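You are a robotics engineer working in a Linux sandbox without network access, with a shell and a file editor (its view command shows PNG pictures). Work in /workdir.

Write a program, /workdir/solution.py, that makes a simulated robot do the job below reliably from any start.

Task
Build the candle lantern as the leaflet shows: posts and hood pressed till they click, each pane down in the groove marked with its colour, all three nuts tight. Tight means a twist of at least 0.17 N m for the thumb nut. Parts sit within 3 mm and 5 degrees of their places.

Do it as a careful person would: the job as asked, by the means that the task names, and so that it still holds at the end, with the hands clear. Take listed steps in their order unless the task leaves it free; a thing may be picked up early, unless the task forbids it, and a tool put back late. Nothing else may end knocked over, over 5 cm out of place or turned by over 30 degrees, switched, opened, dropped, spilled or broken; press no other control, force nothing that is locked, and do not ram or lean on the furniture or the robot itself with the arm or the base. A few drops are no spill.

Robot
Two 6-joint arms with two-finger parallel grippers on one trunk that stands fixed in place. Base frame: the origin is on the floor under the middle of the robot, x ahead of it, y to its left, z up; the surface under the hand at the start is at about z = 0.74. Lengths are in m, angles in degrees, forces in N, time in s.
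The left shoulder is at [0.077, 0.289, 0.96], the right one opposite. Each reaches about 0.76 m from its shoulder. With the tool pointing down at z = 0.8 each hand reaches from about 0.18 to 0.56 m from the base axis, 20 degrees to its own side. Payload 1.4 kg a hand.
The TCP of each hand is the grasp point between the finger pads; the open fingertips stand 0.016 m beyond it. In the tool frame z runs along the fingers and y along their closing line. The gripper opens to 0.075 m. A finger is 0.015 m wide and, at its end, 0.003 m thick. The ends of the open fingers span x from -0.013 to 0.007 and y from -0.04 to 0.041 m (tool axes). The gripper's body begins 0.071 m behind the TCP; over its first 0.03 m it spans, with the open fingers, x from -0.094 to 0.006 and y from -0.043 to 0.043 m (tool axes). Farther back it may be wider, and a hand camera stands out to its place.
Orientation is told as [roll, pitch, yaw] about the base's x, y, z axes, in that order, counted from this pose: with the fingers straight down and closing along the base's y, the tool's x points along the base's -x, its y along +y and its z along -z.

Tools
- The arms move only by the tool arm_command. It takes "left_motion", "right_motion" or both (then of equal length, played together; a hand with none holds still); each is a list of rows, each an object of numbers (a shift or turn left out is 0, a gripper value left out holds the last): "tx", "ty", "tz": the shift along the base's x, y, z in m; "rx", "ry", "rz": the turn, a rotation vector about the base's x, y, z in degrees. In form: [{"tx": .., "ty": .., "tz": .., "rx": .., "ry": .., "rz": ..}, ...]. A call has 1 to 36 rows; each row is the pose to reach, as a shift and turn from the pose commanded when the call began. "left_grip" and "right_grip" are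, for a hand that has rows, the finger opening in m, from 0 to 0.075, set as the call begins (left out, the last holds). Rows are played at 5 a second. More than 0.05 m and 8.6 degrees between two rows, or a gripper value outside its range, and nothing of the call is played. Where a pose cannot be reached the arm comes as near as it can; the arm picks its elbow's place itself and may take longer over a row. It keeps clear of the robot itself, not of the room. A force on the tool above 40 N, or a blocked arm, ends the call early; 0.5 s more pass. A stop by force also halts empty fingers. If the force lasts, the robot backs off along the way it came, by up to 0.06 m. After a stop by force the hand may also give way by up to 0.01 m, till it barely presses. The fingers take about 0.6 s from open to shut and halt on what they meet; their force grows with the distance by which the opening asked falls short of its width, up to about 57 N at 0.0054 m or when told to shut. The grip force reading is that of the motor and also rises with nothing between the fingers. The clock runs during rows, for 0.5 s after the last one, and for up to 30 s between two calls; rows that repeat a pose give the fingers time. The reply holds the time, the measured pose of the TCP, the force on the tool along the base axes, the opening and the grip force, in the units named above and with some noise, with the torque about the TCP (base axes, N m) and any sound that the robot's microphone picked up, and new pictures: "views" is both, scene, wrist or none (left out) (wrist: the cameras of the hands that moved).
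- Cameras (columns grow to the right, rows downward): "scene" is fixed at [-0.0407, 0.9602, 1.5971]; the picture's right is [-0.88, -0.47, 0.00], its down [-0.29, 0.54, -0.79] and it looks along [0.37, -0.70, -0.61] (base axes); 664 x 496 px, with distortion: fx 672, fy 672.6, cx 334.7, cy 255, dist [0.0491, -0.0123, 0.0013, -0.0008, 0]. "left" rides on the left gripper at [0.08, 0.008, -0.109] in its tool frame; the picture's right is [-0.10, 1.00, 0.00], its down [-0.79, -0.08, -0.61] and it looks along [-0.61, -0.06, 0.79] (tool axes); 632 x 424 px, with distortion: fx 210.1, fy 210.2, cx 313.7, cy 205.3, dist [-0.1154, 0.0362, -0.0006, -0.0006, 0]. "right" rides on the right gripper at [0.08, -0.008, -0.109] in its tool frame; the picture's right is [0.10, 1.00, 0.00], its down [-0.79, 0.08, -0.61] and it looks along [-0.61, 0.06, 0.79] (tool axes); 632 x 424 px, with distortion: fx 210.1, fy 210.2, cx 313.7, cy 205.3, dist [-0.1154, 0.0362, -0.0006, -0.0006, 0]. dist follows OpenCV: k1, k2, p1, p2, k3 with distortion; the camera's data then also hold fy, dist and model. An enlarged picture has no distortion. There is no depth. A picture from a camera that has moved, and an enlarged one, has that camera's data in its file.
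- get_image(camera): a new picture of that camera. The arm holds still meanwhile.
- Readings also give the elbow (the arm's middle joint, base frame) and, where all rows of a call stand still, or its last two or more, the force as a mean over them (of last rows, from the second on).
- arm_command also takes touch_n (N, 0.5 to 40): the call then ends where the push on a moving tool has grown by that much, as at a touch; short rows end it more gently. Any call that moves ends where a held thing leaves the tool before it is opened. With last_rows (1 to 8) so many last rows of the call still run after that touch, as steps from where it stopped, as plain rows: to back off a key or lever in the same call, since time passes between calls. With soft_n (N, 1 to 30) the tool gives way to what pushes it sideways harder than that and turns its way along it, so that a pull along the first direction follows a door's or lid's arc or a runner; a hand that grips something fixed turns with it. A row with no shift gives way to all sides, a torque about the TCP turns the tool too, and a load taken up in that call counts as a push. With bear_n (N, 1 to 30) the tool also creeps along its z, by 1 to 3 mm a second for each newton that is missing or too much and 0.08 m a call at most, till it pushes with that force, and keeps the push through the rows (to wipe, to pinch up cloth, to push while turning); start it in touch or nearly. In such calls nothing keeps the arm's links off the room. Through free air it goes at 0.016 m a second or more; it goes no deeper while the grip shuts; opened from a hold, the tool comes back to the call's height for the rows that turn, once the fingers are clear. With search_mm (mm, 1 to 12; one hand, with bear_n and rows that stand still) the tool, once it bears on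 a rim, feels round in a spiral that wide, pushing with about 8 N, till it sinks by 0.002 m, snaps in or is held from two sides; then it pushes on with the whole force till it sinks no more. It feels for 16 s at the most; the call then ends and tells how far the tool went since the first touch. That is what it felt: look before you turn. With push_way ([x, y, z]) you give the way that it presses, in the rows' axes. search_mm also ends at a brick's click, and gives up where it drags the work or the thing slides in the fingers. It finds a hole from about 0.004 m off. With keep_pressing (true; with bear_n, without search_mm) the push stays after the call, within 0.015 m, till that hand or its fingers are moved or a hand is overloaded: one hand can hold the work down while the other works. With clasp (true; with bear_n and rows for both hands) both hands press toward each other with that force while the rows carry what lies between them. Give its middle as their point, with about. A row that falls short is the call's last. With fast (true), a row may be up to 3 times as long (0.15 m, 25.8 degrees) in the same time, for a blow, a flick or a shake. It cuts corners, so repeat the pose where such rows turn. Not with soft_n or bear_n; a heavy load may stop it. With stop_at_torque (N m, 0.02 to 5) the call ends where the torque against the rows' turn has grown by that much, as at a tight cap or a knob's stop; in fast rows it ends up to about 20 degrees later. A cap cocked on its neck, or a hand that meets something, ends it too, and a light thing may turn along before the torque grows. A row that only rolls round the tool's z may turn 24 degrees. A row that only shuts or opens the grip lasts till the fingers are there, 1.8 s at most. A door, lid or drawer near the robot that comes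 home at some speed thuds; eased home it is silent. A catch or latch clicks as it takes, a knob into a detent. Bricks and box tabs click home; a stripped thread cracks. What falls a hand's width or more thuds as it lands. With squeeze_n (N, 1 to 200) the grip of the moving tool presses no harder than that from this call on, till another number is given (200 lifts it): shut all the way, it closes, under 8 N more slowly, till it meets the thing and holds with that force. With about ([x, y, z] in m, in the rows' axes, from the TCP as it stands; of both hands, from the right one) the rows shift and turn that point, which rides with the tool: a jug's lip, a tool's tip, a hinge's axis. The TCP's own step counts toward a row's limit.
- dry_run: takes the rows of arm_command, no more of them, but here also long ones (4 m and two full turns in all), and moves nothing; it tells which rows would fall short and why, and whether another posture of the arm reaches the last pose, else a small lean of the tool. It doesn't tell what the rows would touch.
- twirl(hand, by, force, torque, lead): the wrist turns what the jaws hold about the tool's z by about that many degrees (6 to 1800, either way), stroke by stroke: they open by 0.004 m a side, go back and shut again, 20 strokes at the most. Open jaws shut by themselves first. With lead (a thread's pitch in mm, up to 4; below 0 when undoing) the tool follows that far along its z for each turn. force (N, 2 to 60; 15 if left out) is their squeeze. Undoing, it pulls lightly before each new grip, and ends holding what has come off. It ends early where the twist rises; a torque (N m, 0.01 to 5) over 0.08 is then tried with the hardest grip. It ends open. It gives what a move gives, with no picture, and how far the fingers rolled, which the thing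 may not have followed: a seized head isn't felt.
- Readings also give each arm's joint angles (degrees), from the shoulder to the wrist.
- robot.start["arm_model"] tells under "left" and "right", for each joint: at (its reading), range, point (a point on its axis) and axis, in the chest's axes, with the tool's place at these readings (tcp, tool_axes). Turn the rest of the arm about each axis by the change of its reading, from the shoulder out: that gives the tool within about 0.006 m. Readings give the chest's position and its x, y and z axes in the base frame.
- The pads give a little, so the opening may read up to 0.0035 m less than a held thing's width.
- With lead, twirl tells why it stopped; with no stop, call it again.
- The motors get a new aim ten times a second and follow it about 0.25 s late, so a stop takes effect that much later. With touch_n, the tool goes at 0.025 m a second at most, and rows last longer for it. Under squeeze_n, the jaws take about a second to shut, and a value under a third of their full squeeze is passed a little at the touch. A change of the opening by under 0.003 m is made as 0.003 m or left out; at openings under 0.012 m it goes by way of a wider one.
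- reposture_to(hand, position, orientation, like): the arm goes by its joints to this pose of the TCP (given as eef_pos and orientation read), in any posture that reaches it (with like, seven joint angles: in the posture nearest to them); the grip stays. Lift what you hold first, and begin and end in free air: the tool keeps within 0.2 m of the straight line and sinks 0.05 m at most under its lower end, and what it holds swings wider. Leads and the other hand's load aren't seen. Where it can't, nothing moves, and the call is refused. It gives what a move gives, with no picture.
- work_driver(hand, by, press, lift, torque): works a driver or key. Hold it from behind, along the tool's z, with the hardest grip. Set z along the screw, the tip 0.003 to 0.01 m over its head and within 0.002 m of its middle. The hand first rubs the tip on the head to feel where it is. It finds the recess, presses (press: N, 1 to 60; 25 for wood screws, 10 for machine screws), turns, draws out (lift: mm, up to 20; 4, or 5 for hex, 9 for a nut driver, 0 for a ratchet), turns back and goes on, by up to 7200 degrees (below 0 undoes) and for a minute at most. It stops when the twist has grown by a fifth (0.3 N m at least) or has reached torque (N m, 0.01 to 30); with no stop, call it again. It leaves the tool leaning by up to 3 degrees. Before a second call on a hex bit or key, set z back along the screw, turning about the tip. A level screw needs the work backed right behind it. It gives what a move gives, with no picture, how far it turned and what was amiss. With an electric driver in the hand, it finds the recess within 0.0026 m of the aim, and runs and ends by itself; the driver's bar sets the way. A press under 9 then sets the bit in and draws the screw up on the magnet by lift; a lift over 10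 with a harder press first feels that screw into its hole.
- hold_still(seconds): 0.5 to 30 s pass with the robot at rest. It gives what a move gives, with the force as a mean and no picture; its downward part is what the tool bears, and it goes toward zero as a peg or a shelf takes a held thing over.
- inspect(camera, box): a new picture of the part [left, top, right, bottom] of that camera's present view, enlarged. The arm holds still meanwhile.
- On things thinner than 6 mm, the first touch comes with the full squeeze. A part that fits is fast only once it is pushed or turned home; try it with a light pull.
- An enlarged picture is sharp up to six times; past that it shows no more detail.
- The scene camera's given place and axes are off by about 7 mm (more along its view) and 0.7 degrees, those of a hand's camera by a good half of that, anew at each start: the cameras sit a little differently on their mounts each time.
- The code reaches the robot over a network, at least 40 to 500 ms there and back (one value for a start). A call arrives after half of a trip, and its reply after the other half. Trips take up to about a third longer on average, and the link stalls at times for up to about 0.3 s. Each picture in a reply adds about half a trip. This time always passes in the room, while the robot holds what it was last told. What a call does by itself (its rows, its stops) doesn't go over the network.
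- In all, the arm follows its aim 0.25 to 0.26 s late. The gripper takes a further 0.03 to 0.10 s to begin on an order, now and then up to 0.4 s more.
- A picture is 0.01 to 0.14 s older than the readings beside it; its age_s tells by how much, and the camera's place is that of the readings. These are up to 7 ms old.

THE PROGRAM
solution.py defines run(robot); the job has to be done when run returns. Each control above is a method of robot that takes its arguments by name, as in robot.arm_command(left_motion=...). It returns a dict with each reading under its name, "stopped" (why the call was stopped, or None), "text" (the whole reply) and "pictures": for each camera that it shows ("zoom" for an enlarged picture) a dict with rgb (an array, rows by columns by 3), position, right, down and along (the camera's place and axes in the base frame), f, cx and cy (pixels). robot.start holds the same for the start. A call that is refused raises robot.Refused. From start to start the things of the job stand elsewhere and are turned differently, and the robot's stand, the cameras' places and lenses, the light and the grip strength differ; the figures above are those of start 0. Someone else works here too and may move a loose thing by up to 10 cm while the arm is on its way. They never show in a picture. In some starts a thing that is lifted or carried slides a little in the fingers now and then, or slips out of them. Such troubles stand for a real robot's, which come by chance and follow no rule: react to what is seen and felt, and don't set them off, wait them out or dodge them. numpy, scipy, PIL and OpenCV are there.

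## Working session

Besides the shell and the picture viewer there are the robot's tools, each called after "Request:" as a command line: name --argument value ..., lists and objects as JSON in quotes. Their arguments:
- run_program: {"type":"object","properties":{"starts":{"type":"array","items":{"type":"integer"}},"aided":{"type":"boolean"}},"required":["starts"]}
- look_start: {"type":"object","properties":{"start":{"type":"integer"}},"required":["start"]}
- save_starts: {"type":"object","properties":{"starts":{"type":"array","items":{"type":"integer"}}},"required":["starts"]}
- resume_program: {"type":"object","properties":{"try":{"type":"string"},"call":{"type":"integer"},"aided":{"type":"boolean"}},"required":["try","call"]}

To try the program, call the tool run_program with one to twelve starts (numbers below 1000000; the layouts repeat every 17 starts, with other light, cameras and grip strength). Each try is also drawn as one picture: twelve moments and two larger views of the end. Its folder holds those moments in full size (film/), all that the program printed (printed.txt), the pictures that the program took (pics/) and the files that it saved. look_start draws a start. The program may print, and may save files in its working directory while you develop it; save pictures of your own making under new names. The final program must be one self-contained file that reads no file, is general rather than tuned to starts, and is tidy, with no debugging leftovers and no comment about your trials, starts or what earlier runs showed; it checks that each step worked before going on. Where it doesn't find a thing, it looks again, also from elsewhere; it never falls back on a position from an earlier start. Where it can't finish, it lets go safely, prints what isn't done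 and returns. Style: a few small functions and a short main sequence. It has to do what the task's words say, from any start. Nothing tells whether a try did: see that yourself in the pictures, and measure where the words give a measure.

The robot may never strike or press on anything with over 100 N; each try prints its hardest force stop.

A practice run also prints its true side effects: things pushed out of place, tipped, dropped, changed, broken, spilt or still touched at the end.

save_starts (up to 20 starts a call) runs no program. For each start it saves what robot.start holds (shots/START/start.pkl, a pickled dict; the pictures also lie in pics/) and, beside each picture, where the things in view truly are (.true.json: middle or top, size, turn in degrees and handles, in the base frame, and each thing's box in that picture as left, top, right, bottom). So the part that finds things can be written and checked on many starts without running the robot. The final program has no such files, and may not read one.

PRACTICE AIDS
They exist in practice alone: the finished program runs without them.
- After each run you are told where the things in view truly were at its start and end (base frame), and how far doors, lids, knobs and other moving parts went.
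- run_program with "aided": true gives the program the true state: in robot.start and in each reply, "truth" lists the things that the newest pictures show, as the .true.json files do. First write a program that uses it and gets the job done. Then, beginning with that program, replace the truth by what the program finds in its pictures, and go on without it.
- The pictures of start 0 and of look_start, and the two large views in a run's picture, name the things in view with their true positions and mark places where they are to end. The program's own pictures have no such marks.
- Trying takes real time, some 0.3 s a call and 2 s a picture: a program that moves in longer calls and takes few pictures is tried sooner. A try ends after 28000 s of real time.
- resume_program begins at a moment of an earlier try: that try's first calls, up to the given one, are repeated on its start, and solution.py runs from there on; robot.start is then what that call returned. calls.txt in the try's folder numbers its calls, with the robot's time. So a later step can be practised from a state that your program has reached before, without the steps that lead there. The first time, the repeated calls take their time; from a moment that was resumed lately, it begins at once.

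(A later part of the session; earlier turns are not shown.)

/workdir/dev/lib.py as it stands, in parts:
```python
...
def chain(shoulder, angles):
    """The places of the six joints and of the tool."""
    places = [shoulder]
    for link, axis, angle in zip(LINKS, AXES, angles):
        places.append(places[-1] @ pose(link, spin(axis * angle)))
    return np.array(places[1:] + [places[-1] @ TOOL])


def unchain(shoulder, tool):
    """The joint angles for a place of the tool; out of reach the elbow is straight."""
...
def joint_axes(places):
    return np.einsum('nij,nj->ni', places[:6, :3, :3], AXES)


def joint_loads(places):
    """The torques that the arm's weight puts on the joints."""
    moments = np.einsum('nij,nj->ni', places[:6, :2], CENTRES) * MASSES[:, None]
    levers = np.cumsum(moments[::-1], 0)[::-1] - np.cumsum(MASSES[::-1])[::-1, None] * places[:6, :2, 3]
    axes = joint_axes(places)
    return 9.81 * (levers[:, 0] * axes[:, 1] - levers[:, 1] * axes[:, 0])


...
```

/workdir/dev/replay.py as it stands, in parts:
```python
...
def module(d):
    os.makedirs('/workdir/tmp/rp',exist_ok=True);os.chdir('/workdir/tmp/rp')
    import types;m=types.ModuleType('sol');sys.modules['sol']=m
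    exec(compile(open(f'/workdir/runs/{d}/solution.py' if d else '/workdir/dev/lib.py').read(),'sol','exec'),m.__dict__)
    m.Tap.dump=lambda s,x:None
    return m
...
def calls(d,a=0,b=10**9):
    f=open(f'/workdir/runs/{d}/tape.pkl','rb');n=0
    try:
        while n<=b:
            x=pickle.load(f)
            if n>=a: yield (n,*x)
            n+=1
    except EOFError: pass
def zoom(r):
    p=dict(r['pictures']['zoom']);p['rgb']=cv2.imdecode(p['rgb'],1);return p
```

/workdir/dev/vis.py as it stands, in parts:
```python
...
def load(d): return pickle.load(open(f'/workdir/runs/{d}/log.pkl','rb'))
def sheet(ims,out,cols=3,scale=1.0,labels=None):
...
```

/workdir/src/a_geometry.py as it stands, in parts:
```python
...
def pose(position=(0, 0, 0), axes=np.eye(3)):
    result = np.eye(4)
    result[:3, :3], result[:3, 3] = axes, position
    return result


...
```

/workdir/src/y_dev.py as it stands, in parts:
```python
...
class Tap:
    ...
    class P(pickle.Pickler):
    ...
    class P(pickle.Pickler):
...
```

```bash
cd /workdir/dev && cat > s9.py <<'E'
from replay import *
import sys,glob
from scipy.spatial.transform import Rotation as Ro
m=module(None)
np.set_printoptions(precision=1,suppress=True,linewidth=200)
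def series(run,h):
    sh=m.pose((0.06,0.3 if h=='left' else -.3,.96));out=[]
    for n,name,k,r in calls(run):
        if h+'_eef_pos' not in r: continue
        T=m.pose(r[h+'_eef_pos'],Ro.from_euler('xyz',r[h+'_orientation'],degrees=True).as_matrix()@m.DOWN)
        if name=='start': C=T.copy()
        if name=='reposture_to' and k['hand']==h: C=m.pose(k['position'],Ro.from_euler('xyz',k['orientation'],degrees=True).as_matrix()@m.DOWN);out.append((n,None))
        if name=='arm_command' and h+'_motion' in k:
            rows=k[h+'_motion'];row=rows[-1]
            C=m.pose(C[:3,3]+[row.get(a,0) for a in('tx','ty','tz')],Ro.from_rotvec([row.get(a,0) for a in('rx','ry','rz')],degrees=True).as_matrix()@C[:3,:3])
            if r['stopped']: continue
            q=m.unchain(sh,T);qc=m.unchain(sh,C);P=m.chain(sh,q);ax=m.joint_axes(P)
            J=np.c_[np.cross(ax,P[-1,:3,3]-P[:6,:3,3]),ax].T
            tau=J.T@np.r_[r[h+'_wrist_force'],r[h+'_ft_torque']]
            out.append((n,q,qc,tau,J,len(rows),m.joint_loads(P),r[h+'_grasp_force']))
    return out
if __name__=='__main__':
    S=series(sys.argv[1],sys.argv[2])
    for s in S:
        if s[1] is None: print(s[0],'take over');continue
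        n,q,qc,tau,J,k,L,g=s
        if n>int(sys.argv[3]): break
        res=-tau/m.STIFFNESS-(qc-q)
        print(n,k,'lag',((qc-q)/m.DEGREE).round(1),'tau/K',(-tau/m.STIFFNESS/m.DEGREE).round(1),'res',(res/m.DEGREE).round(1),(J@res)[:3]*1e3,(J@res)[3:]/m.DEGREE)
E
python3 s9.py 019_start8 left 300 | cut -c1-200
```

```text
1 take over
3 11 lag [ 0.4 -0.6  0.4 -0.4 -0.4  0.1] tau/K [0.1 0.2 0.6 3.  0.1 0.1] res [-0.3  0.8  0.3  3.4  0.4 -0. ] [-10.8  -9.9  -3.2] [-2.6  3.6 -0.3]
12 23 lag [-0.   1.7 -2.4  0.3  0.5  0.4] tau/K [-0.  -0.5 -1.1 -8.8  0.2  1.1] res [-0.  -2.2  1.3 -9.1 -0.3  0.6] [ 28.  -11.4  32.2] [-3.9 -9.3  0.3]
15 15 lag [-0.4 -1.2  1.3 -1.  -0.2 -0.3] tau/K [-0.1  0.5  1.1  4.9 -0.3  0.2] res [ 0.3  1.7 -0.3  5.9 -0.1  0.4] [-16.   8. -28.] [2.2 7.1 0.5]
18 18 lag [-0.2  0.7 -0.5  0.2  0.5  0.3] tau/K [-0.7 -1.  -1.4 -7.8 -0.4  1.5] res [-0.5 -1.7 -0.9 -7.9 -0.8  1.2] [ 19.7 -26.6  32.3] [-8.4 -7.7  0. ]
20 23 lag [ 0.1  0.5 -0.3  0.4 -0.5 -0.6] tau/K [-0.3  0.3  0.5  2.8 -0.9  0.4] res [-0.4 -0.2  0.8  2.5 -0.4  1.1] [-12.4  -7.3  -5.8] [-1.4  3.3  0.4]
22 14 lag [-0.3  2.1 -3.1  1.   0.6  0.7] tau/K [-0.2 -0.7 -1.2 -9.2 -0.2  0. ] res [  0.1  -2.8   1.8 -10.2  -0.8  -0.7] [35.3 -4.3 28.3] [ -1.5 -11.   -0.8]
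24 15 lag [-0.2  0.1 -1.3  1.3  0.9  0.3] tau/K [-0.   0.2  0.7  6.   0.2 -0.6] res [ 0.2  0.2  2.1  4.7 -0.7 -0.8] [-18.7  16.7 -17.4] [ 4.4  5.9 -0.7]
26 12 lag [ 0.1 -0.7  0.7 -0.7 -0.3 -0.3] tau/K [ 0.2 -0.1  0.5  3.2  1.  -0.2] res [ 0.2  0.6 -0.2  4.   1.3  0.1] [ -8.3  10.5 -13.3] [2.9 3.3 1.2]
28 11 lag [ 0.2 -0.5 -0.5  0.1 -0.5  0.2] tau/K [ 0.2 -0.2 -0.2 -0.5  0.3  0.2] res [-0.   0.3  0.3 -0.5  0.8 -0. ] [ 1.7  1.8 -3.1] [ 0.5 -0.1  0.6]
30 12 lag [-0.2  0.8 -0.6  0.4 -0.3 -0.6] tau/K [ 0.2 -0.6 -1.3 -9.3  0.4 -1. ] res [ 0.4 -1.4 -0.6 -9.7  0.7 -0.4] [39.1 -5.5 36.2] [ -2.7 -11.6   0.5]
32 15 lag [ 0.1 -0.6 -0.2  0.8  0.6  0.5] tau/K [-0.1  0.8  1.3  8.4 -0.1 -0.3] res [-0.2  1.4  1.5  7.7 -0.6 -0.9] [-36.   -6.3 -30.7] [-1.1 10.5 -1.3]
34 13 lag [-0.   1.8 -2.8  1.7 -0.5  0.1] tau/K [ 0.2 -0.6 -1.1 -8.5  0.2  0.6] res [  0.2  -2.4   1.7 -10.2   0.7   0.5] [34.7 -8.4 25.6] [ -3.2 -10.4   1. ]
36 9 lag [ 0.3 -0.7  0.3 -0.3 -0.4 -0.3] tau/K [-0.1  0.2  0.4  3.1 -0.4 -0.1] res [-0.3  0.9  0.2  3.4  0.   0.3] [-14.5  -0.2 -13.4] [ 0.9  4.5 -0.1]
38 12 lag [ 0.1 -1.2  0.8  0.4  0.5 -0.3] tau/K [-0.3  0.5  1.1  8.4 -0.8  0.9] res [-0.4  1.7  0.3  8.  -1.3  1.2] [-34.2  -9.6 -24.4] [-2.1 10.1  0.3]
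40 17 lag [-0.1 -0.4  0.2  0.5  0.4  0.5] tau/K [0.1 0.2 0.8 4.6 0.3 0.3] res [ 0.2  0.6  0.6  4.1 -0.  -0.3] [-14.8 -12.3  -3.6] [-3.5  3.9 -0.1]
70 23 lag [-0.2  1.  -1.1 -0.1  0.5  0.5] tau/K [-0.1 -0.5 -1.2 -8.9 -0.2  0.1] res [ 0.1 -1.5 -0.1 -8.9 -0.7 -0.4] [ 31.8 -13.9  30.8] [-4.2 -9.6 -0.6]
72 24 lag [ 0.1 -0.6  0.2  0.5  0.  -0.1] tau/K [0.1 0.1 0.5 3.  0.7 0. ] res [0.1 0.7 0.3 2.5 0.7 0.2] [-9.8 -6.  -3.2] [-1.9  3.   0.3]
76 14 lag [-0.4  0.6 -0.6 -0.6  0.3  0.5] tau/K [-0.4 -0.4 -1.  -5.5 -1.4  0.6] res [ 0.1 -1.1 -0.4 -4.9 -1.8  0.1] [22.6 -1.1 12.4] [-0.6 -6.5 -0.5]
78 14 lag [ 0.2 -0.8  0.2  0.7 -0.1 -0.1] tau/K [ 0.1  0.3  0.7  2.9  0.3 -0.3] res [-0.1  1.1  0.5  2.1  0.4 -0.2] [-8.3 -6.1 -6. ] [-2.2  3.1 -0.2]
85 14 lag [-0.2  0.5 -0.  -0.4  0.2  0.2] tau/K [-0.2 -0.2 -0.6 -4.3 -0.8  0.3] res [ 0.  -0.7 -0.6 -3.8 -1.   0.1] [18.1 -2.7  7. ] [-1.  -5.1 -0. ]
89 9 lag [ 0.2 -1.   1.  -0.8  0.3 -0.1] tau/K [ 0.1  0.2  0.7  4.8  0.4 -0.4] res [-0.1  1.1 -0.2  5.6  0.1 -0.3] [-20.5  -1.9 -17.5] [-0.4  6.6 -0.2]
94 17 lag [-0.3  0.5  0.7 -0.4  0.1  0.3] tau/K [-0.1  0.4  0.4  0.7 -0.3 -0.1] res [ 0.2 -0.1 -0.3  1.1 -0.3 -0.4] [-1.8  2.   2. ] [ 0.1  0.7 -0.3]
96 5 lag [-0.2  0.5  0.7 -0.4  0.4  0.2] tau/K [-0.1  0.3  0.5  2.5 -0.3  0.1] res [ 0.1 -0.2 -0.1  2.9 -0.6 -0.2] [-10.    4.7   2. ] [ 0.8  2.6 -0.2]
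97 4 lag [-0.2  0.8  0.4 -0.4  0.4  0. ] tau/K [-0.1  0.6  0.3  0.2 -0.  -0. ] res [ 0.1 -0.3 -0.   0.6 -0.4 -0.1] [-1.1  0.5  2.1] [-0.2  0.4  0. ]
98 3 lag [-0.3  0.6  0.3 -0.5  0.4 -0.1] tau/K [ 0.2 -0.1 -0.6 -4.2  0.6 -0.2] res [ 0.5 -0.7 -1.  -3.7  0.2 -0.1] [23.2 -8.6  8. ] [-2.4 -4.7  0.4]
99 3 lag [-0.2 -0.1  0.3 -0.1  0.3 -0.1] tau/K [-0.4  0.5  0.8  3.5 -0.7 -0.1] res [-0.2  0.6  0.5  3.6 -1.1  0. ] [-20.4   6.3  -5.7] [ 1.4  4.6 -0.4]
100 1 lag [-0.1 -0.1  0.3 -0.1  0.3 -0.2] tau/K [-0.1  0.5  0.8  3.4 -0.4  0.1] res [-0.   0.6  0.5  3.5 -0.7  0.3] [-19.3   8.1  -6. ] [1.7 4.4 0.1]
101 1 lag [-0.1 -0.1 -0.1  0.1  0.2  0.1] tau/K [ 0.3 -0.6 -0.7 -3.   0.7 -0.1] res [ 0.4 -0.5 -0.6 -3.   0.5 -0.2] [18.4 -5.5  5.4] [-1.6 -3.8  0.3]
102 8 lag [-0.  -1.1 -0.5  0.3  0.1 -0. ] tau/K [-0.2 -0.7 -0.3  0.7 -0.7  0.2] res [-0.2  0.5  0.2  0.3 -0.8  0.2] [-5.3 -1.5 -3.9] [-0.2  1.2 -0.1]
104 36 lag [ 0.1  0.2  0.6 -0.5  0.1 -0.2] tau/K [ 0.1  0.3  0.2 -0.1  0.5  0. ] res [-0.   0.  -0.5  0.5  0.4  0.2] [0.6 1.4 1.6] [0.3 0.2 0.2]
106 4 lag [ 0.1  0.5  0.3 -0.1 -0.3 -0.2] tau/K [ 0.1  0.4  0.2 -0.1  0.2 -0.4] res [-0.  -0.1 -0.   0.   0.5 -0.2] [-0.3  1.4  0.7] [ 0.6  0.2 -0.1]
107 6 lag [ 0.2  0.7  0.1 -0.3 -0.3  0.1] tau/K [-0.   0.5  0.6  2.1 -0.   0.2] res [-0.2 -0.3  0.6  2.3  0.3  0.2] [-11.3  -6.3  -0. ] [-0.9  2.4  0. ]
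108 1 lag [ 0.  -0.1 -0.  -0.   0.1  0.1] tau/K [-0.3  0.1  0.2  0.6 -0.9  0.2] res [-0.3  0.2  0.2  0.6 -1.   0.1] [-1.8 -6.3 -1.5] [-1.3  0.4 -0.3]
109 1 lag [-0.  -0.1 -0.  -0.   0.1  0.1] tau/K [ 0.  -0.2 -0.2 -0.4 -0.   0.1] res [ 0.  -0.1 -0.1 -0.4 -0.1 -0. ] [2.6 1.2 1.1] [ 0.2 -0.6 -0. ]
110 7 lag [ 0.1 -0.8 -0.6  0.5  0.1  0.1] tau/K [ 0.1 -0.6 -0.4 -0.2  0.4  0.1] res [ 0.   0.2  0.2 -0.7  0.3  0. ] [ 0.8  1.6 -1.8] [ 0.4 -0.1  0.1]
111 32 lag [-0.2  0.7  0.4 -0.6  0.5  0.4] tau/K [ 0.1  0.3 -0.1 -2.   0.2  0.1] res [ 0.3 -0.4 -0.6 -1.4 -0.3 -0.3] [ 8.5 -5.7  8.1] [-1.8 -1.6 -0.1]
113 5 lag [-0.2  0.8  0.6 -0.6  0.5  0.3] tau/K [0.1 0.6 0.4 0.9 0.3 0.2] res [ 0.3 -0.1 -0.2  1.4 -0.2 -0.1] [-1.8  4.5  0.3] [0.7 0.9 0.1]
114 4 lag [-0.2  0.9  0.1 -0.3  0.5  0.4] tau/K [0.3 0.5 0.4 1.  0.7 0. ] res [ 0.4 -0.4  0.2  1.3  0.2 -0.3] [-0.6  7.1  0.9] [1.  0.6 0.2]
115 1 lag [-0.2  0.7  0.2 -0.3  0.4  0.1] tau/K [-0.1  0.9  0.6  1.2 -0.2  0. ] res [ 0.1  0.2  0.4  1.6 -0.7 -0. ] [-7.8  6.1 -5.7] [ 1.1  2.  -0.2]
116 1 lag [-0.1 -0.   0.  -0.2  0.2  0.1] tau/K [ 0.  -0.2 -0.2 -0.4  0.1 -0.1] res [ 0.1 -0.2 -0.2 -0.2 -0.1 -0.2] [ 2.5 -1.4  2.7] [-0.4 -0.4 -0.1]
117 8 lag [ 0.  -1.1 -0.8  0.4  0.  -0.1] tau/K [ 0.1 -0.9 -0.6 -1.7  0.4 -0. ] res [ 0.1  0.3  0.1 -2.2  0.4  0. ] [ 6.6 -3.8 -0.5] [-1.  -1.5  0.3]
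119 17 lag [ 0.2  0.3  0.6 -0.8  0.2  0.2] tau/K [ 0.2  0.2  0.  -0.4  0.9 -0.1] res [ 0.  -0.1 -0.6  0.3  0.8 -0.3] [3.6 1.4 2.6] [ 0.7 -0.5  0. ]
121 4 lag [ 0.3  0.5  0.3 -0.8 -0.4 -0.4] tau/K [-0.1  0.  -0.1 -0.7 -0.5  0.1] res [-0.5 -0.5 -0.4  0.1 -0.2  0.5] [ 2.8 -4.9  3.8] [-0.6 -0.7 -0.1]
122 6 lag [ 0.2  0.6  0.3 -0.6 -0.2  0.1] tau/K [ 0.2  0.4  0.2  0.2  0.8 -0.3] res [ 0.1 -0.2 -0.1  0.7  1.  -0.4] [-0.6  3.8  1.1] [1.2 0.1 0. ]
123 1 lag [ 0.  -0.  -0.1 -0.2  0.1 -0. ] tau/K [ 0.  -0.2 -0.2 -0.8  0.1  0. ] res [ 0.  -0.2 -0.2 -0.6 -0.   0.1] [ 4.1 -1.4  2.2] [-0.4 -0.9  0.1]
124 1 lag [ 0.  -0.  -0.1 -0.1  0.1  0. ] tau/K [ 0.1 -0.2 -0.4 -1.6  0.4  0.1] res [ 0.1 -0.1 -0.3 -1.5  0.3  0.1] [ 8.5 -1.7  3.1] [-0.4 -1.9  0.3]
125 7 lag [ 0.1 -0.8 -0.8  0.7  0.  -0.2] tau/K [ 0.1 -0.6 -0.6 -1.6  0.6 -0.3] res [ 0.   0.2  0.2 -2.3  0.6 -0.1] [ 8.  -0.7  0.5] [-0.1 -2.   0.1]
126 17 lag [ 0.6 -0.6 -0.3 -0.  -0.7 -0.6] tau/K [ 0.1 -0.3 -0.3  0.2  0.5 -0.3] res [-0.4  0.3 -0.   0.2  1.2  0.4] [-1.2  0.4 -1. ] [0.5 1.1 0. ]
171 20 lag [-0.1 -0.4  0.1 -0.7 -0.3  0.1] tau/K [-0.2 -0.2 -0.6 -4.4 -0.7  0.6] res [-0.1  0.2 -0.8 -3.7 -0.5  0.5] [ 14.  -12.6   4.9] [-2.9 -3.1  0.2]
173 6 lag [ 0.  -1.9  1.4 -0.8 -0.3 -0.5] tau/K [-0.1 -0.1  0.2  2.2 -0.4  0.2] res [-0.2  1.8 -1.1  3.  -0.   0.7] [-7.5  2.8 -8.2] [1.8 3.2 0.5]
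175 14 lag [ 0.7 -1.4  0.7 -0.6 -0.6 -0.3] tau/K [ 0.1  0.2  0.9  5.8 -0.1  0.3] res [-0.6  1.6  0.2  6.4  0.5  0.5] [-27.7  -4.7 -15.9] [-0.2  8.2  0.1]
177 14 lag [ 1.  -1.5  0.9  0.  -1.1 -1.2] tau/K [ 0.   0.4  0.8  3.6  0.2 -0.3] res [-0.9  1.9 -0.1  3.6  1.3  0.9] [-9.2 -9.8 -6.1] [-2.7  4.8  0.1]
190 19 lag [-0.6 -0.8  1.3 -1.1 -0.8  0.2] tau/K [ 0.  -0.6 -1.  -5.4  0.2  0.1] res [ 0.6  0.2 -2.3 -4.3  1.1 -0.1] [26.1 -8.4  8.4] [-2.6 -5.9  0.7]
194 19 lag [ 1.3 -1.8  0.9 -0.1 -1.5 -1.5] tau/K [ 0.2  0.1  0.7  4.   0.8 -0.3] res [-1.1  1.9 -0.2  4.1  2.3  1.2] [-11.8  -9.4  -5.9] [-2.2  5.8  0.3]
204 19 lag [ 0.2 -1.4  0.6  0.7 -1.8 -1.2] tau/K [-0.2  0.3  0.8  3.4 -0.4  0.1] res [-0.4  1.7  0.2  2.7  1.4  1.3] [-11.4   3.4 -12.8] [1.6 4.9 1.2]
225 22 lag [ 0.6 -0.5  2.  -2.7 -1.  -0.1] tau/K [ 0.2 -0.6 -1.1 -7.9  1.  -0. ] res [-0.4 -0.1 -3.2 -5.2  2.   0.1] [27.1 12.7 36.7] [ 4.5 -7.3  1.1]
227 5 lag [ 0.5 -1.1  4.6 -3.4 -1.2 -0.6] tau/K [ 0.2  0.5  0.3  1.   0.2 -0.4] res [-0.3  1.6 -4.2  4.4  1.5  0.3] [-0.4  0.4 -0.4] [0. 2. 1.]
228 4 lag [ 0.5 -1.5  5.2 -3.9 -1.3 -0.6] tau/K [-0.2  0.8  0.3  0.1 -0.3  0.1] res [-0.7  2.3 -4.8  4.   1.   0.7] [ 4.1 -4.2 -2.5] [-0.5  1.4  0.5]
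229 5 lag [ 0.5 -1.5  4.4 -3.  -1.3 -0.6] tau/K [ 0.3  0.2 -0.3 -2.9  0.8 -0.3] res [-0.2  1.8 -4.7  0.1  2.1  0.3] [13.2  9.4 12.3] [ 2.1 -2.1  1.6]
230 4 lag [ 0.5 -1.5  4.  -2.5 -1.3 -0.6] tau/K [-0.5  0.6  0.7  3.7 -1.1  0.2] res [-1.   2.1 -3.3  6.3  0.2  0.9] [ -6.6 -15.  -18. ] [-2.5  4.6 -0.3]
231 1 lag [ 0.5 -1.6  4.4 -2.3 -1.3 -0.6] tau/K [ 0.1 -0.2 -0.3 -2.1  0.4 -0.2] res [-0.3  1.4 -4.8  0.2  1.6  0.4] [15.1  6.8 16.9] [ 1.9 -2.6  1.2]
233 1 lag [ 0.4 -1.5  4.1 -2.2 -1.2 -0.5] tau/K [ 0.1  0.8  0.8  3.8  0.1 -0. ] res [-0.4  2.3 -3.3  6.   1.3  0.5] [ -9.6  -5.1 -19.4] [-1.6  4.8  0.9]
234 6 lag [ 0.3 -3.8  4.1 -2.2 -0.9 -0.5] tau/K [ 0.3 -0.6 -0.4 -0.9  0.7 -0.1] res [-0.   3.1 -4.5  1.2  1.6  0.4] [ 4.8  6.6 -7.1] [0.7 0.2 1.5]
235 25 lag [-0.7 -2.3  2.1 -0.4 -0.5  0.3] tau/K [-0.5  0.2  0.9  7.  -1.7  0.6] res [ 0.2  2.4 -1.2  7.4 -1.2  0.3] [-23.2  12.2 -10.2] [3.7 7.9 0.3]
237 20 lag [ 0.3 -1.4  2.2 -2.  -1.1 -0.4] tau/K [-0.1 -0.5 -1.1 -8.3 -0.3  0.1] res [-0.4  0.8 -3.4 -6.3  0.8  0.5] [34.2 11.8 20.7] [ 3.7 -8.1  0.4]
239 12 lag [ 0.4 -3.7  8.  -5.4 -1.6 -0.8] tau/K [-0.3 -0.3 -0.6 -6.  -0.6 -0.2] res [-0.6  3.4 -8.6 -0.6  1.   0.6] [24.6  5.  20.7] [ 2.5 -5.2  0.5]
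241 6 lag [  0.3 -10.1  17.7  -9.   -1.   -0.5] tau/K [-0.1 -0.   0.1  2.  -0.4  0.3] res [ -0.4  10.1 -17.6  11.    0.6   0.8] [ -6.2  -6.4 -20.2] [-1.4  3.3  0.5]
242 23 lag [-55.4 -45.1  51.6  24.6   2.3   4.6] tau/K [-0.1  0.1 -0.1 -1.8 -0.3  0. ] res [ 55.3  45.2 -51.7 -26.4  -2.6  -4.6] [-51.6 636.4 -98.1] [ 13.1 -30.5  50.1]
243 take over
245 6 lag [ 0.  -0.7 -0.4  0.9 -0.1 -0. ] tau/K [-0.1  0.5  0.9  7.3 -0.3  0.2] res [-0.1  1.3  1.3  6.4 -0.2  0.2] [-25.1 -11.5 -35.8] [-3.6  8.3 -0.1]
246 22 lag [-0.5 -0.9  0.6  0.3  0.5  0.4] tau/K [-0.3  0.4  0.9  5.6 -0.7  0.2] res [ 0.2  1.3  0.3  5.3 -1.2 -0.2] [-20.4  10.7  -9.4] [ 2.8  6.4 -0.2]
248 19 lag [-0.   0.6 -0.8 -0.   0.2  0.4] tau/K [-0.1 -0.7 -1.2 -7.3 -0.2  0.4] res [-0.  -1.3 -0.4 -7.3 -0.4 -0. ] [28.4  9.4 23.7] [ 3.  -8.5 -0.3]
250 12 lag [ 0.1  0.9 -0.9 -0.9 -0.4 -0.1] tau/K [ 0.2 -0.3 -1.1 -7.5  0.5 -0.4] res [ 0.1 -1.2 -0.2 -6.6  0.8 -0.3] [22.2 12.7 32. ] [ 3.8 -7.2  0.5]
252 5 lag [-0.1  0.9  0.3 -0.3  0.3  0.2] tau/K [0.  0.9 0.6 2.2 0.2 0.2] res [ 0.1 -0.   0.3  2.5 -0.1 -0.1] [-9.5 -2.6 -8.4] [-1.1  2.6  0. ]
253 4 lag [-0.1  1.   0.  -0.2  0.4  0.3] tau/K [0.  0.4 0.4 1.5 0.1 0.3] res [ 0.2 -0.6  0.4  1.7 -0.4  0. ] [-5.7 -1.6 -0.6] [-0.8  1.3 -0.1]
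254 3 lag [-0.1  0.7 -0.5  0.4  0.4  0.2] tau/K [ 0.2 -0.6 -1.5 -8.6  0.8 -0.2] res [ 0.2 -1.2 -1.  -8.9  0.4 -0.4] [34.  18.4 44. ] [  4.8 -10.2   0.3]
255 3 lag [-0.   0.7 -0.3  0.3  0.5  0.3] tau/K [ 0.  -0.2 -0.2 -0.7  0.   0.1] res [ 0.1 -0.9  0.1 -1.  -0.4 -0.1] [ 4.9  1.8 11.7] [ 0.5 -1.7 -0.3]
256 1 lag [ 0.1  0.8 -0.4  0.3  0.3  0. ] tau/K [-0.1  0.1 -0.1 -1.2 -0.  -0.1] res [-0.2 -0.7  0.2 -1.5 -0.3 -0.1] [ 6.6 -0.4 10.2] [ 0.6 -1.9 -0.4]
257 1 lag [-0.1 -0.2  0.2 -0.3 -0.  -0.1] tau/K [-0.2  0.2  1.   5.8 -0.8  0. ] res [-0.1  0.5  0.8  6.2 -0.7  0.1] [-22.5 -12.8 -26.3] [-3.3  6.6 -0.6]
258 8 lag [ 0.1 -1.6 -0.9  0.2  0.   0. ] tau/K [-0.4 -1.1 -0.9 -3.3 -0.8  0.2] res [-0.4  0.4  0.1 -3.6 -0.8  0.2] [12.4 -2.9  4.6] [ 0.5 -3.1 -0.9]
260 31 lag [-0.1  0.4  0.5 -1.6  0.1  0.1] tau/K [-0.1  0.4  0.4  1.3 -0.3  0.3] res [-0.   0.1 -0.1  2.9 -0.5  0.2] [-8.1 -4.  -7.3] [-1.2  2.6 -0.2]
262 4 lag [-0.2  0.4  0.2 -1.2  0.2 -0.1] tau/K [ 0.2  0.7  0.7  2.7  0.8 -0.4] res [ 0.4  0.2  0.4  3.9  0.6 -0.3] [-17.3  -0.  -13.7] [-0.6  4.6  0.7]
263 6 lag [-0.2  0.4  0.2 -0.2  0.2 -0.1] tau/K [-0.3  0.4  0.3  1.4 -1.1  0.3] res [-0.1  0.   0.1  1.5 -1.4  0.4] [-4.4 -6.3 -4.5] [-1.6  1.3 -0.9]
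264 1 lag [-0.  -0.2  0.1 -0.2 -0.2 -0.1] tau/K [-0.2 -0.3 -0.3 -1.1 -0.9  0.6] res [-0.2 -0.  -0.4 -1.  -0.7  0.7] [ 6.8 -2.1  4.4] [-0.6 -1.6 -0.3]
265 1 lag [-0.  -0.2  0.1 -0.2 -0.2 -0.1] tau/K [-0.3 -0.2 -0.2 -1.  -1.   0.4] res [-0.3 -0.  -0.3 -0.9 -0.8  0.5] [ 6.2 -2.7  3.9] [-0.6 -1.4 -0.5]
266 7 lag [-0.  -0.7 -0.6  0.6 -0.1  0. ] tau/K [-0.1 -0.5 -0.5 -1.6 -0.4  0.2] res [-0.1  0.2  0.1 -2.2 -0.3  0.1] [6.4 0.3 4.2] [ 0.2 -1.9 -0.2]
267 11 lag [-0.3  0.7 -0.9  0.6  0.2  0.1] tau/K [-0.1 -0.2 -1.  -5.8 -0.4  0.1] res [ 0.2 -0.9 -0.2 -6.4 -0.6  0. ] [28.8  6.7  9.2] [ 1.3 -7.3 -0. ]
269 5 lag [-0.   0.6  0.3 -0.5  0.2 -0. ] tau/K [ 0.1  0.2 -0.1 -1.2  0.5 -0.3] res [ 0.1 -0.4 -0.4 -0.7  0.4 -0.2] [6.1 3.7 4.3] [ 0.8 -1.4  0. ]
270 4 lag [-0.1  0.6  0.6 -0.8  0.1  0.1] tau/K [0.1 0.3 0.3 0.3 0.2 0. ] res [ 0.2 -0.3 -0.3  1.1  0.  -0.1] [-1.8  0.8  2.3] [-0.   0.5  0.1]
271 3 lag [ 0.   0.7  0.3 -0.6  0.1 -0.2] tau/K [0.1 0.5 0.4 0.7 0.3 0. ] res [ 0.1 -0.1  0.1  1.3  0.2  0.2] [-6.2 -0.7 -0.4] [-0.2  1.3  0.4]
272 3 lag [ 0.   0.5 -0.5 -0.2  0.1 -0.4] tau/K [-0.  -0.1 -0.7 -3.8 -0.1  0.1] res [-0.1 -0.6 -0.2 -3.6 -0.3  0.5] [17.9  3.1  5.8] [ 0.7 -4.3  0.3]
273 1 lag [ 0.   0.4 -0.4 -0.1  0.1 -0.1] tau/K [ 0.  -0.  -0.5 -3.   0.3 -0.2] res [ 0.  -0.5 -0.1 -2.9  0.2 -0.1] [13.7  4.2  4.5] [ 1.1 -3.3 -0.1]
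274 1 lag [ 0.  -0.2 -0.  -0.  -0.2 -0.1] tau/K [ 0.1 -0.4 -0.6 -2.1  0.5 -0.4] res [ 0.1 -0.2 -0.6 -2.1  0.6 -0.4] [12.2  5.9  4.5] [ 1.4 -2.6 -0.1]
275 8 lag [ 0.  -0.9 -0.8  0.3  0.  -0. ] tau/K [-0.2 -0.4 -0.4 -0.5 -0.8  0.3] res [-0.2  0.5  0.5 -0.8 -0.9  0.3] [ 0.1 -3.8 -4.4] [-0.9 -0.1 -0.1]
276 33 lag [-0.   0.6  0.3 -0.6 -0.2  0.1] tau/K [ 0.2 -0.  -0.4 -2.8  0.5 -0.2] res [ 0.2 -0.6 -0.7 -2.1  0.7 -0.3] [14.  -5.   8.5] [-1.3 -3.3  0.1]
280 3 lag [ 0.3  0.6 -0.3 -0.2 -0.5 -0. ] tau/K [-0.1  0.1  0.2  0.8 -0.4  0.1] res [-0.4 -0.5  0.5  1.   0.1  0.1] [-6.6  1.1  0.8] [ 0.6  0.8 -0.3]
283 3 lag [ 0.2  0.4 -0.1 -0.8 -0.6 -0.2] tau/K [ 0.1 -0.3 -0.7 -3.8  0.1 -0.3] res [-0.1 -0.7 -0.5 -3.1  0.7 -0.1] [15.5 -8.9  9.2] [-1.8 -4.  -0. ]
286 6 lag [ 0.1  0.3  0.4 -0.7 -0.5  0. ] tau/K [ 0.  -0.1  0.1  1.  -0.2 -0.1] res [-0.1 -0.4 -0.3  1.7  0.3 -0.2] [-3.5  2.8  3.4] [ 0.8  0.6 -0.1]
287 4 lag [ 0.2  0.8  0.9 -1.7 -0.4  0. ] tau/K [-0.1  1.1  0.7  1.6  0.9 -0. ] res [-0.3  0.3 -0.2  3.4  1.3 -0. ] [-10.4   9.   -3.1] [2.9 2.2 0.1]
288 4 lag [-0.   1.   0.6  0.6  0.2  0. ] tau/K [ 0.   0.7  0.3  0.2  0.6 -0.1] res [ 0.  -0.3 -0.3 -0.4  0.3 -0.1] [ 4.4 -1.2  3.7] [-0.3 -1.1  0. ]
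289 1 lag [ 0.  -0.1 -0.1  0.1 -0.1 -0.1] tau/K [ 0.1 -0.2 -0.2 -0.4  0.7 -0.2] res [ 0.1 -0.2 -0.1 -0.5  0.9 -0.1] [4.5 1.  1.9] [ 0.3 -1.1  0.3]
290 1 lag [ 0.  -0.1 -0.1  0.1 -0.2 -0.2] tau/K [ 0.2 -0.1 -0.3 -1.6  0.5 -0.2] res [ 0.2 -0.  -0.2 -1.7  0.7 -0. ] [ 8.6 -1.9  1.6] [-0.5 -1.9  0.3]
291 5 lag [ 0.  -1.2 -0.2  0.2 -0.2 -0.3] tau/K [ 0.  -0.6 -0.4 -0.9 -0.  -0.2] res [-0.   0.7 -0.2 -1.1  0.2  0.1] [ 3.9 -2.3 -3.3] [-0.2 -0.6  0.1]
294 23 lag [ 0.4 -0.4  0.4  0.4  0.4  0.1] tau/K [0.2 0.  0.6 4.8 1.2 0.1] res [-0.2  0.4  0.3  4.4  0.8  0. ] [-15.5 -11.9  -1.3] [-2.8  4.3 -0.1]
```

```bash
cd /workdir && grep -E "^\[c([89][0-9]|10[0-7]) " runs/019_start7/log.txt | grep -E "candle|settle" | cut -c1-200; cd dev; python3 - <<'E'
import cv2,vis
from replay import *
ims=[];ns=[]
for n,name,k,r in calls('019_start7',85,107):
    if name=='inspect' and k['camera']!='right':
        im=zoom(r)['rgb'];ims.append(im if k['camera']=='scene' else im[::-1,::-1]);ns.append(n)
vis.sheet([cv2.resize(i,(632,421)) for i in ims],'a.png',3,0.8,ns)
E
```

```text
[c80 169s cpu34]   fit#66 settle pane rack left q=0.39 at [0.4621 0.2732 0.7395] d [18.3 -3.  -0.5] [ 0.9  0.1 -0.3]
[c80 169s cpu34] settle [0.3457 0.3933 0.3276]
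[c83 177s cpu34]   fit#67 settle post rack right q=0.58 at [ 0.4821 -0.2605  0.74  ] d [-0.8  0.5  0. ] [-0.1  0.1  0.1]
[c83 177s cpu34] settle [0.4621 0.4328 0.5841 0.529  0.4926 0.4699]
[c95 194s cpu41]   fit#74 candidates candle scene+scene+scene+left+right+left+right q=0.30 at [ 0.4969 -0.2618  0.7406] d [-23.1   2.2   0.6] [ 0.1  0.1 -8. ]
[c95 194s cpu41]   fit#75 candidates candle scene+scene+scene+left+right+left+right q=0.19 at [0.5252 0.2533 0.7378] d [ 1.2 -6.7 -2.2] [ 0.2 -0.1 -0.2]
[c95 194s cpu41]   fit#76 candidates candle scene+scene+scene+left+right+left+right q=0.22 at [0.6253 0.2257 0.743 ] d [ -2.7 -10.3   3. ] [ 0.1 -0.  -0.2]
[c95 194s cpu41]   fit#77 candidates candle scene+scene+scene+left+right+left+right q=0.20 at [0.5145 0.2209 0.737 ] d [-1.5  0.9 -3. ] [ 0.1 -0.2 -0. ]
[c95 194s cpu41]   fit#78 candidates candle scene+scene+scene+left+right+left+right q=0.14 at [0.6526 0.0393 0.7386] d [ 12.6 -12.7  -1.4] [ 0.1  0.1 -0. ]
[c101 217s cpu46]   fit#84 candidates candle scene+scene+scene+left+right+left+right+left+right q=0.21 at [0.626  0.2259 0.7426] d [ -2.  -10.1   2.6] [ 0. -0. -0.]
[c101 217s cpu46]   fit#85 candidates candle scene+scene+scene+left+right+left+right+left+right q=0.37 at [ 0.4981 -0.2608  0.7386] d [-17.9  11.2  -1.4] [  0.2   0.1 -13.7]
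[c101 217s cpu47]   fit#86 candidates candle scene+scene+scene+left+right+left+right+left+right q=0.18 at [0.5139 0.2057 0.7396] d [-10.1  -6.3  -0.4] [ 0.  -0.2  7.1]
[c101 217s cpu47]   fit#87 candidates candle scene+scene+scene+left+right+left+right+left+right q=0.11 at [0.6517 0.0383 0.7393] d [ 11.7 -13.7  -0.7] [ 0.1  0.1 -0.1]
[c101 217s cpu47]   fit#88 candidates candle scene+scene+scene+left+right+left+right+left+right q=0.14 at [0.5624 0.1072 0.7371] d [-1.6  7.2 -2.9] [-0.1 -0.1  0. ]
[c107 241s cpu51]   fit#89 candidates candle scene+scene+scene+left+right+left+right+left+right+left+right q=0.18 at [0.6272 0.2358 0.7396] d [-4.8  3.8 -0.4] [-0.1  0.  -0.4]
[c107 241s cpu51]   fit#90 candidates candle scene+scene+scene+left+right+left+right+left+right+left+right q=0.31 at [ 0.498  -0.2595  0.7416] d [-18.   12.5   1.6] [ 0.1  0.1 -5.4]
[c107 241s cpu51]   fit#91 candidates candle scene+scene+scene+left+right+left+right+left+right+left+right q=0.35 at [0.8218 0.1532 0.7399] d [ 1.8  1.2 -0.1] [-0.3  0.1 -2.9]
[c107 241s cpu51]   fit#92 candidates candle scene+scene+scene+left+right+left+right+left+right+left+right q=0.19 at [0.5598 0.097  0.7413] d [-4.2 -3.   1.3] [ 0.  0. -3.]
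[c107 241s cpu52]   fit#93 candidates candle scene+scene+scene+left+right+left+right+left+right+left+right q=0.35 at [ 0.496  -0.3001  0.7401] d [-20.    7.9   0.1] [  0.1   0.  -16.8]
[c107 241s cpu52] MISHAP None Trouble('not found: candle') ['persist', 'survey', 'find_loose'] [('left', 0.0751), ('right', 0.0751)]
```

View /workdir/tmp/a.png

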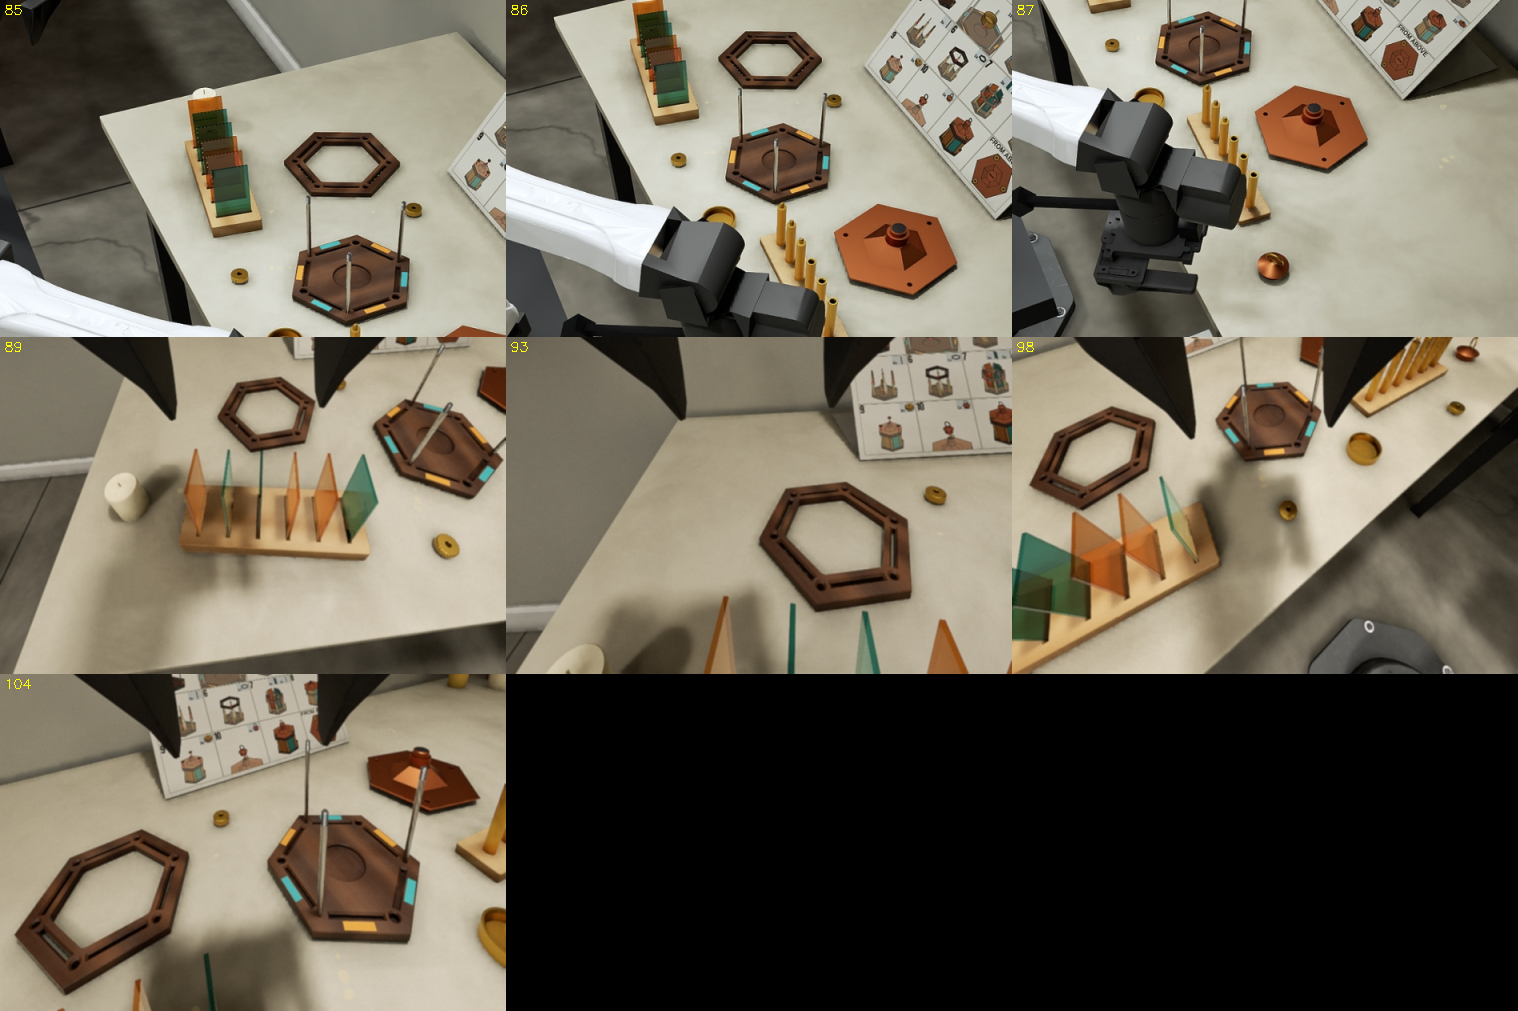

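```bash
cd /workdir/dev && cat > s10.py <<'E'
import json,numpy as np
for k in range(17):
    T={}
    for c in ('scene','left','right'):
        for t in json.load(open(f'/workdir/shots/{k}/pics/000_{c}.true.json'))['things']: T[t['name'],tuple(t['centre'])]=t
    out=[]
    for (n,c),t in T.items():
        for key in ('lantern base','copper roof','slotted frame','candle cup','lantern candle','thumb nut','hood'):
            if key in n:
                d=min(np.hypot(c[0]-.06,c[1]-s*.3) for s in(1,-1))
                out.append((key.split()[-1],round(d,2),round(c[0],2),round(c[1],2)))
    print(k,' '.join(f'{n}:{d}({x},{y})' for n,d,x,y in sorted(out)))
    if k==5: print(sorted({n for n,_ in T}))
E
python3 s10.py
```

```text
0 base:0.55(0.54,0.03) candle:0.37(0.41,0.43) cup:0.4(0.46,-0.34) frame:0.52(0.58,0.29) nut:0.43(0.37,0.01) roof:0.58(0.63,-0.22)
1 base:0.52(0.52,0.05) candle:0.53(0.55,0.51) cup:0.38(0.42,-0.41) frame:0.54(0.6,0.28) nut:0.39(0.35,-0.04) roof:0.57(0.63,-0.23)
2 base:0.56(0.57,0.07) candle:0.33(0.39,0.28) cup:0.66(0.72,-0.32) frame:0.63(0.69,0.28) nut:0.42(0.42,0.09) roof:0.61(0.65,-0.15)
3 base:0.56(0.57,0.09) candle:0.62(0.65,0.52) cup:0.48(0.53,-0.39) frame:0.61(0.67,0.33) nut:0.48(0.54,0.3) roof:0.58(0.63,-0.15)
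4 base:0.55(0.54,0.03) candle:0.72(0.78,0.4) cup:0.62(0.67,-0.37) frame:0.55(0.61,0.29) nut:0.43(0.4,-0.04) roof:0.61(0.66,-0.2)
5 base:0.55(0.53,-0.01) candle:0.64(0.69,0.42) cup:0.72(0.77,-0.42) frame:0.59(0.65,0.24) nut:0.45(0.41,-0.02) roof:0.55(0.61,-0.23)
['candle cup', 'column sleeve', 'copper roof', 'corner post', 'lantern base', 'lantern candle', 'orange pane', 'slotted frame', 'teal pane', 'thumb nut']
6 base:0.55(0.57,0.09) candle:0.5(0.52,0.48) cup:0.47(0.52,-0.38) frame:0.62(0.68,0.3) nut:0.68(0.72,0.15) roof:0.65(0.69,-0.13)
7 base:0.58(0.56,-0.01) candle:0.48(0.51,0.46) cup:0.42(0.43,-0.09) frame:0.61(0.66,0.25) nut:0.69(0.71,0.1) roof:0.58(0.64,-0.25)
8 base:0.64(0.65,0.06) candle:0.66(0.67,0.55) cup:0.35(0.4,-0.39) frame:0.59(0.65,0.31) nut:0.42(0.42,0.09) roof:0.57(0.62,-0.22)
9 base:0.51(0.52,0.08) candle:0.59(0.63,0.43) cup:0.61(0.66,-0.38) frame:0.58(0.64,0.29) nut:0.4(0.38,-0.05) roof:0.62(0.67,-0.17)
10 base:0.64(0.67,0.1) candle:0.54(0.56,0.51) cup:0.68(0.74,-0.3) frame:0.56(0.62,0.34) nut:0.45(0.46,0.08) roof:0.62(0.66,-0.13)
11 base:0.54(0.53,0.03) candle:0.59(0.63,0.45) cup:0.58(0.62,-0.45) frame:0.57(0.63,0.28) nut:0.36(0.35,0.08) roof:0.51(0.56,-0.2)
12 base:0.53(0.52,0.03) candle:0.55(0.59,0.45) cup:0.49(0.52,-0.46) frame:0.56(0.62,0.32) nut:0.55(0.6,0.2) roof:0.5(0.55,-0.2)
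13 base:0.59(0.61,0.07) candle:0.62(0.64,0.51) cup:0.56(0.62,-0.3) frame:0.6(0.66,0.3) nut:0.4(0.39,-0.08) roof:0.63(0.67,-0.15)
14 base:0.56(0.56,0.07) candle:0.7(0.74,0.47) cup:0.63(0.68,-0.38) frame:0.6(0.66,0.27) nut:0.32(0.37,0.22) roof:0.63(0.68,-0.17)
15 base:0.55(0.55,0.06) candle:0.62(0.65,0.5) cup:0.58(0.64,-0.35) frame:0.6(0.66,0.32) nut:0.34(0.4,0.3) roof:0.61(0.66,-0.17)
16 base:0.54(0.54,0.06) candle:0.65(0.69,0.44) cup:0.53(0.59,-0.35) frame:0.59(0.65,0.29) nut:0.67(0.66,-0.01) roof:0.5(0.54,-0.16)
```

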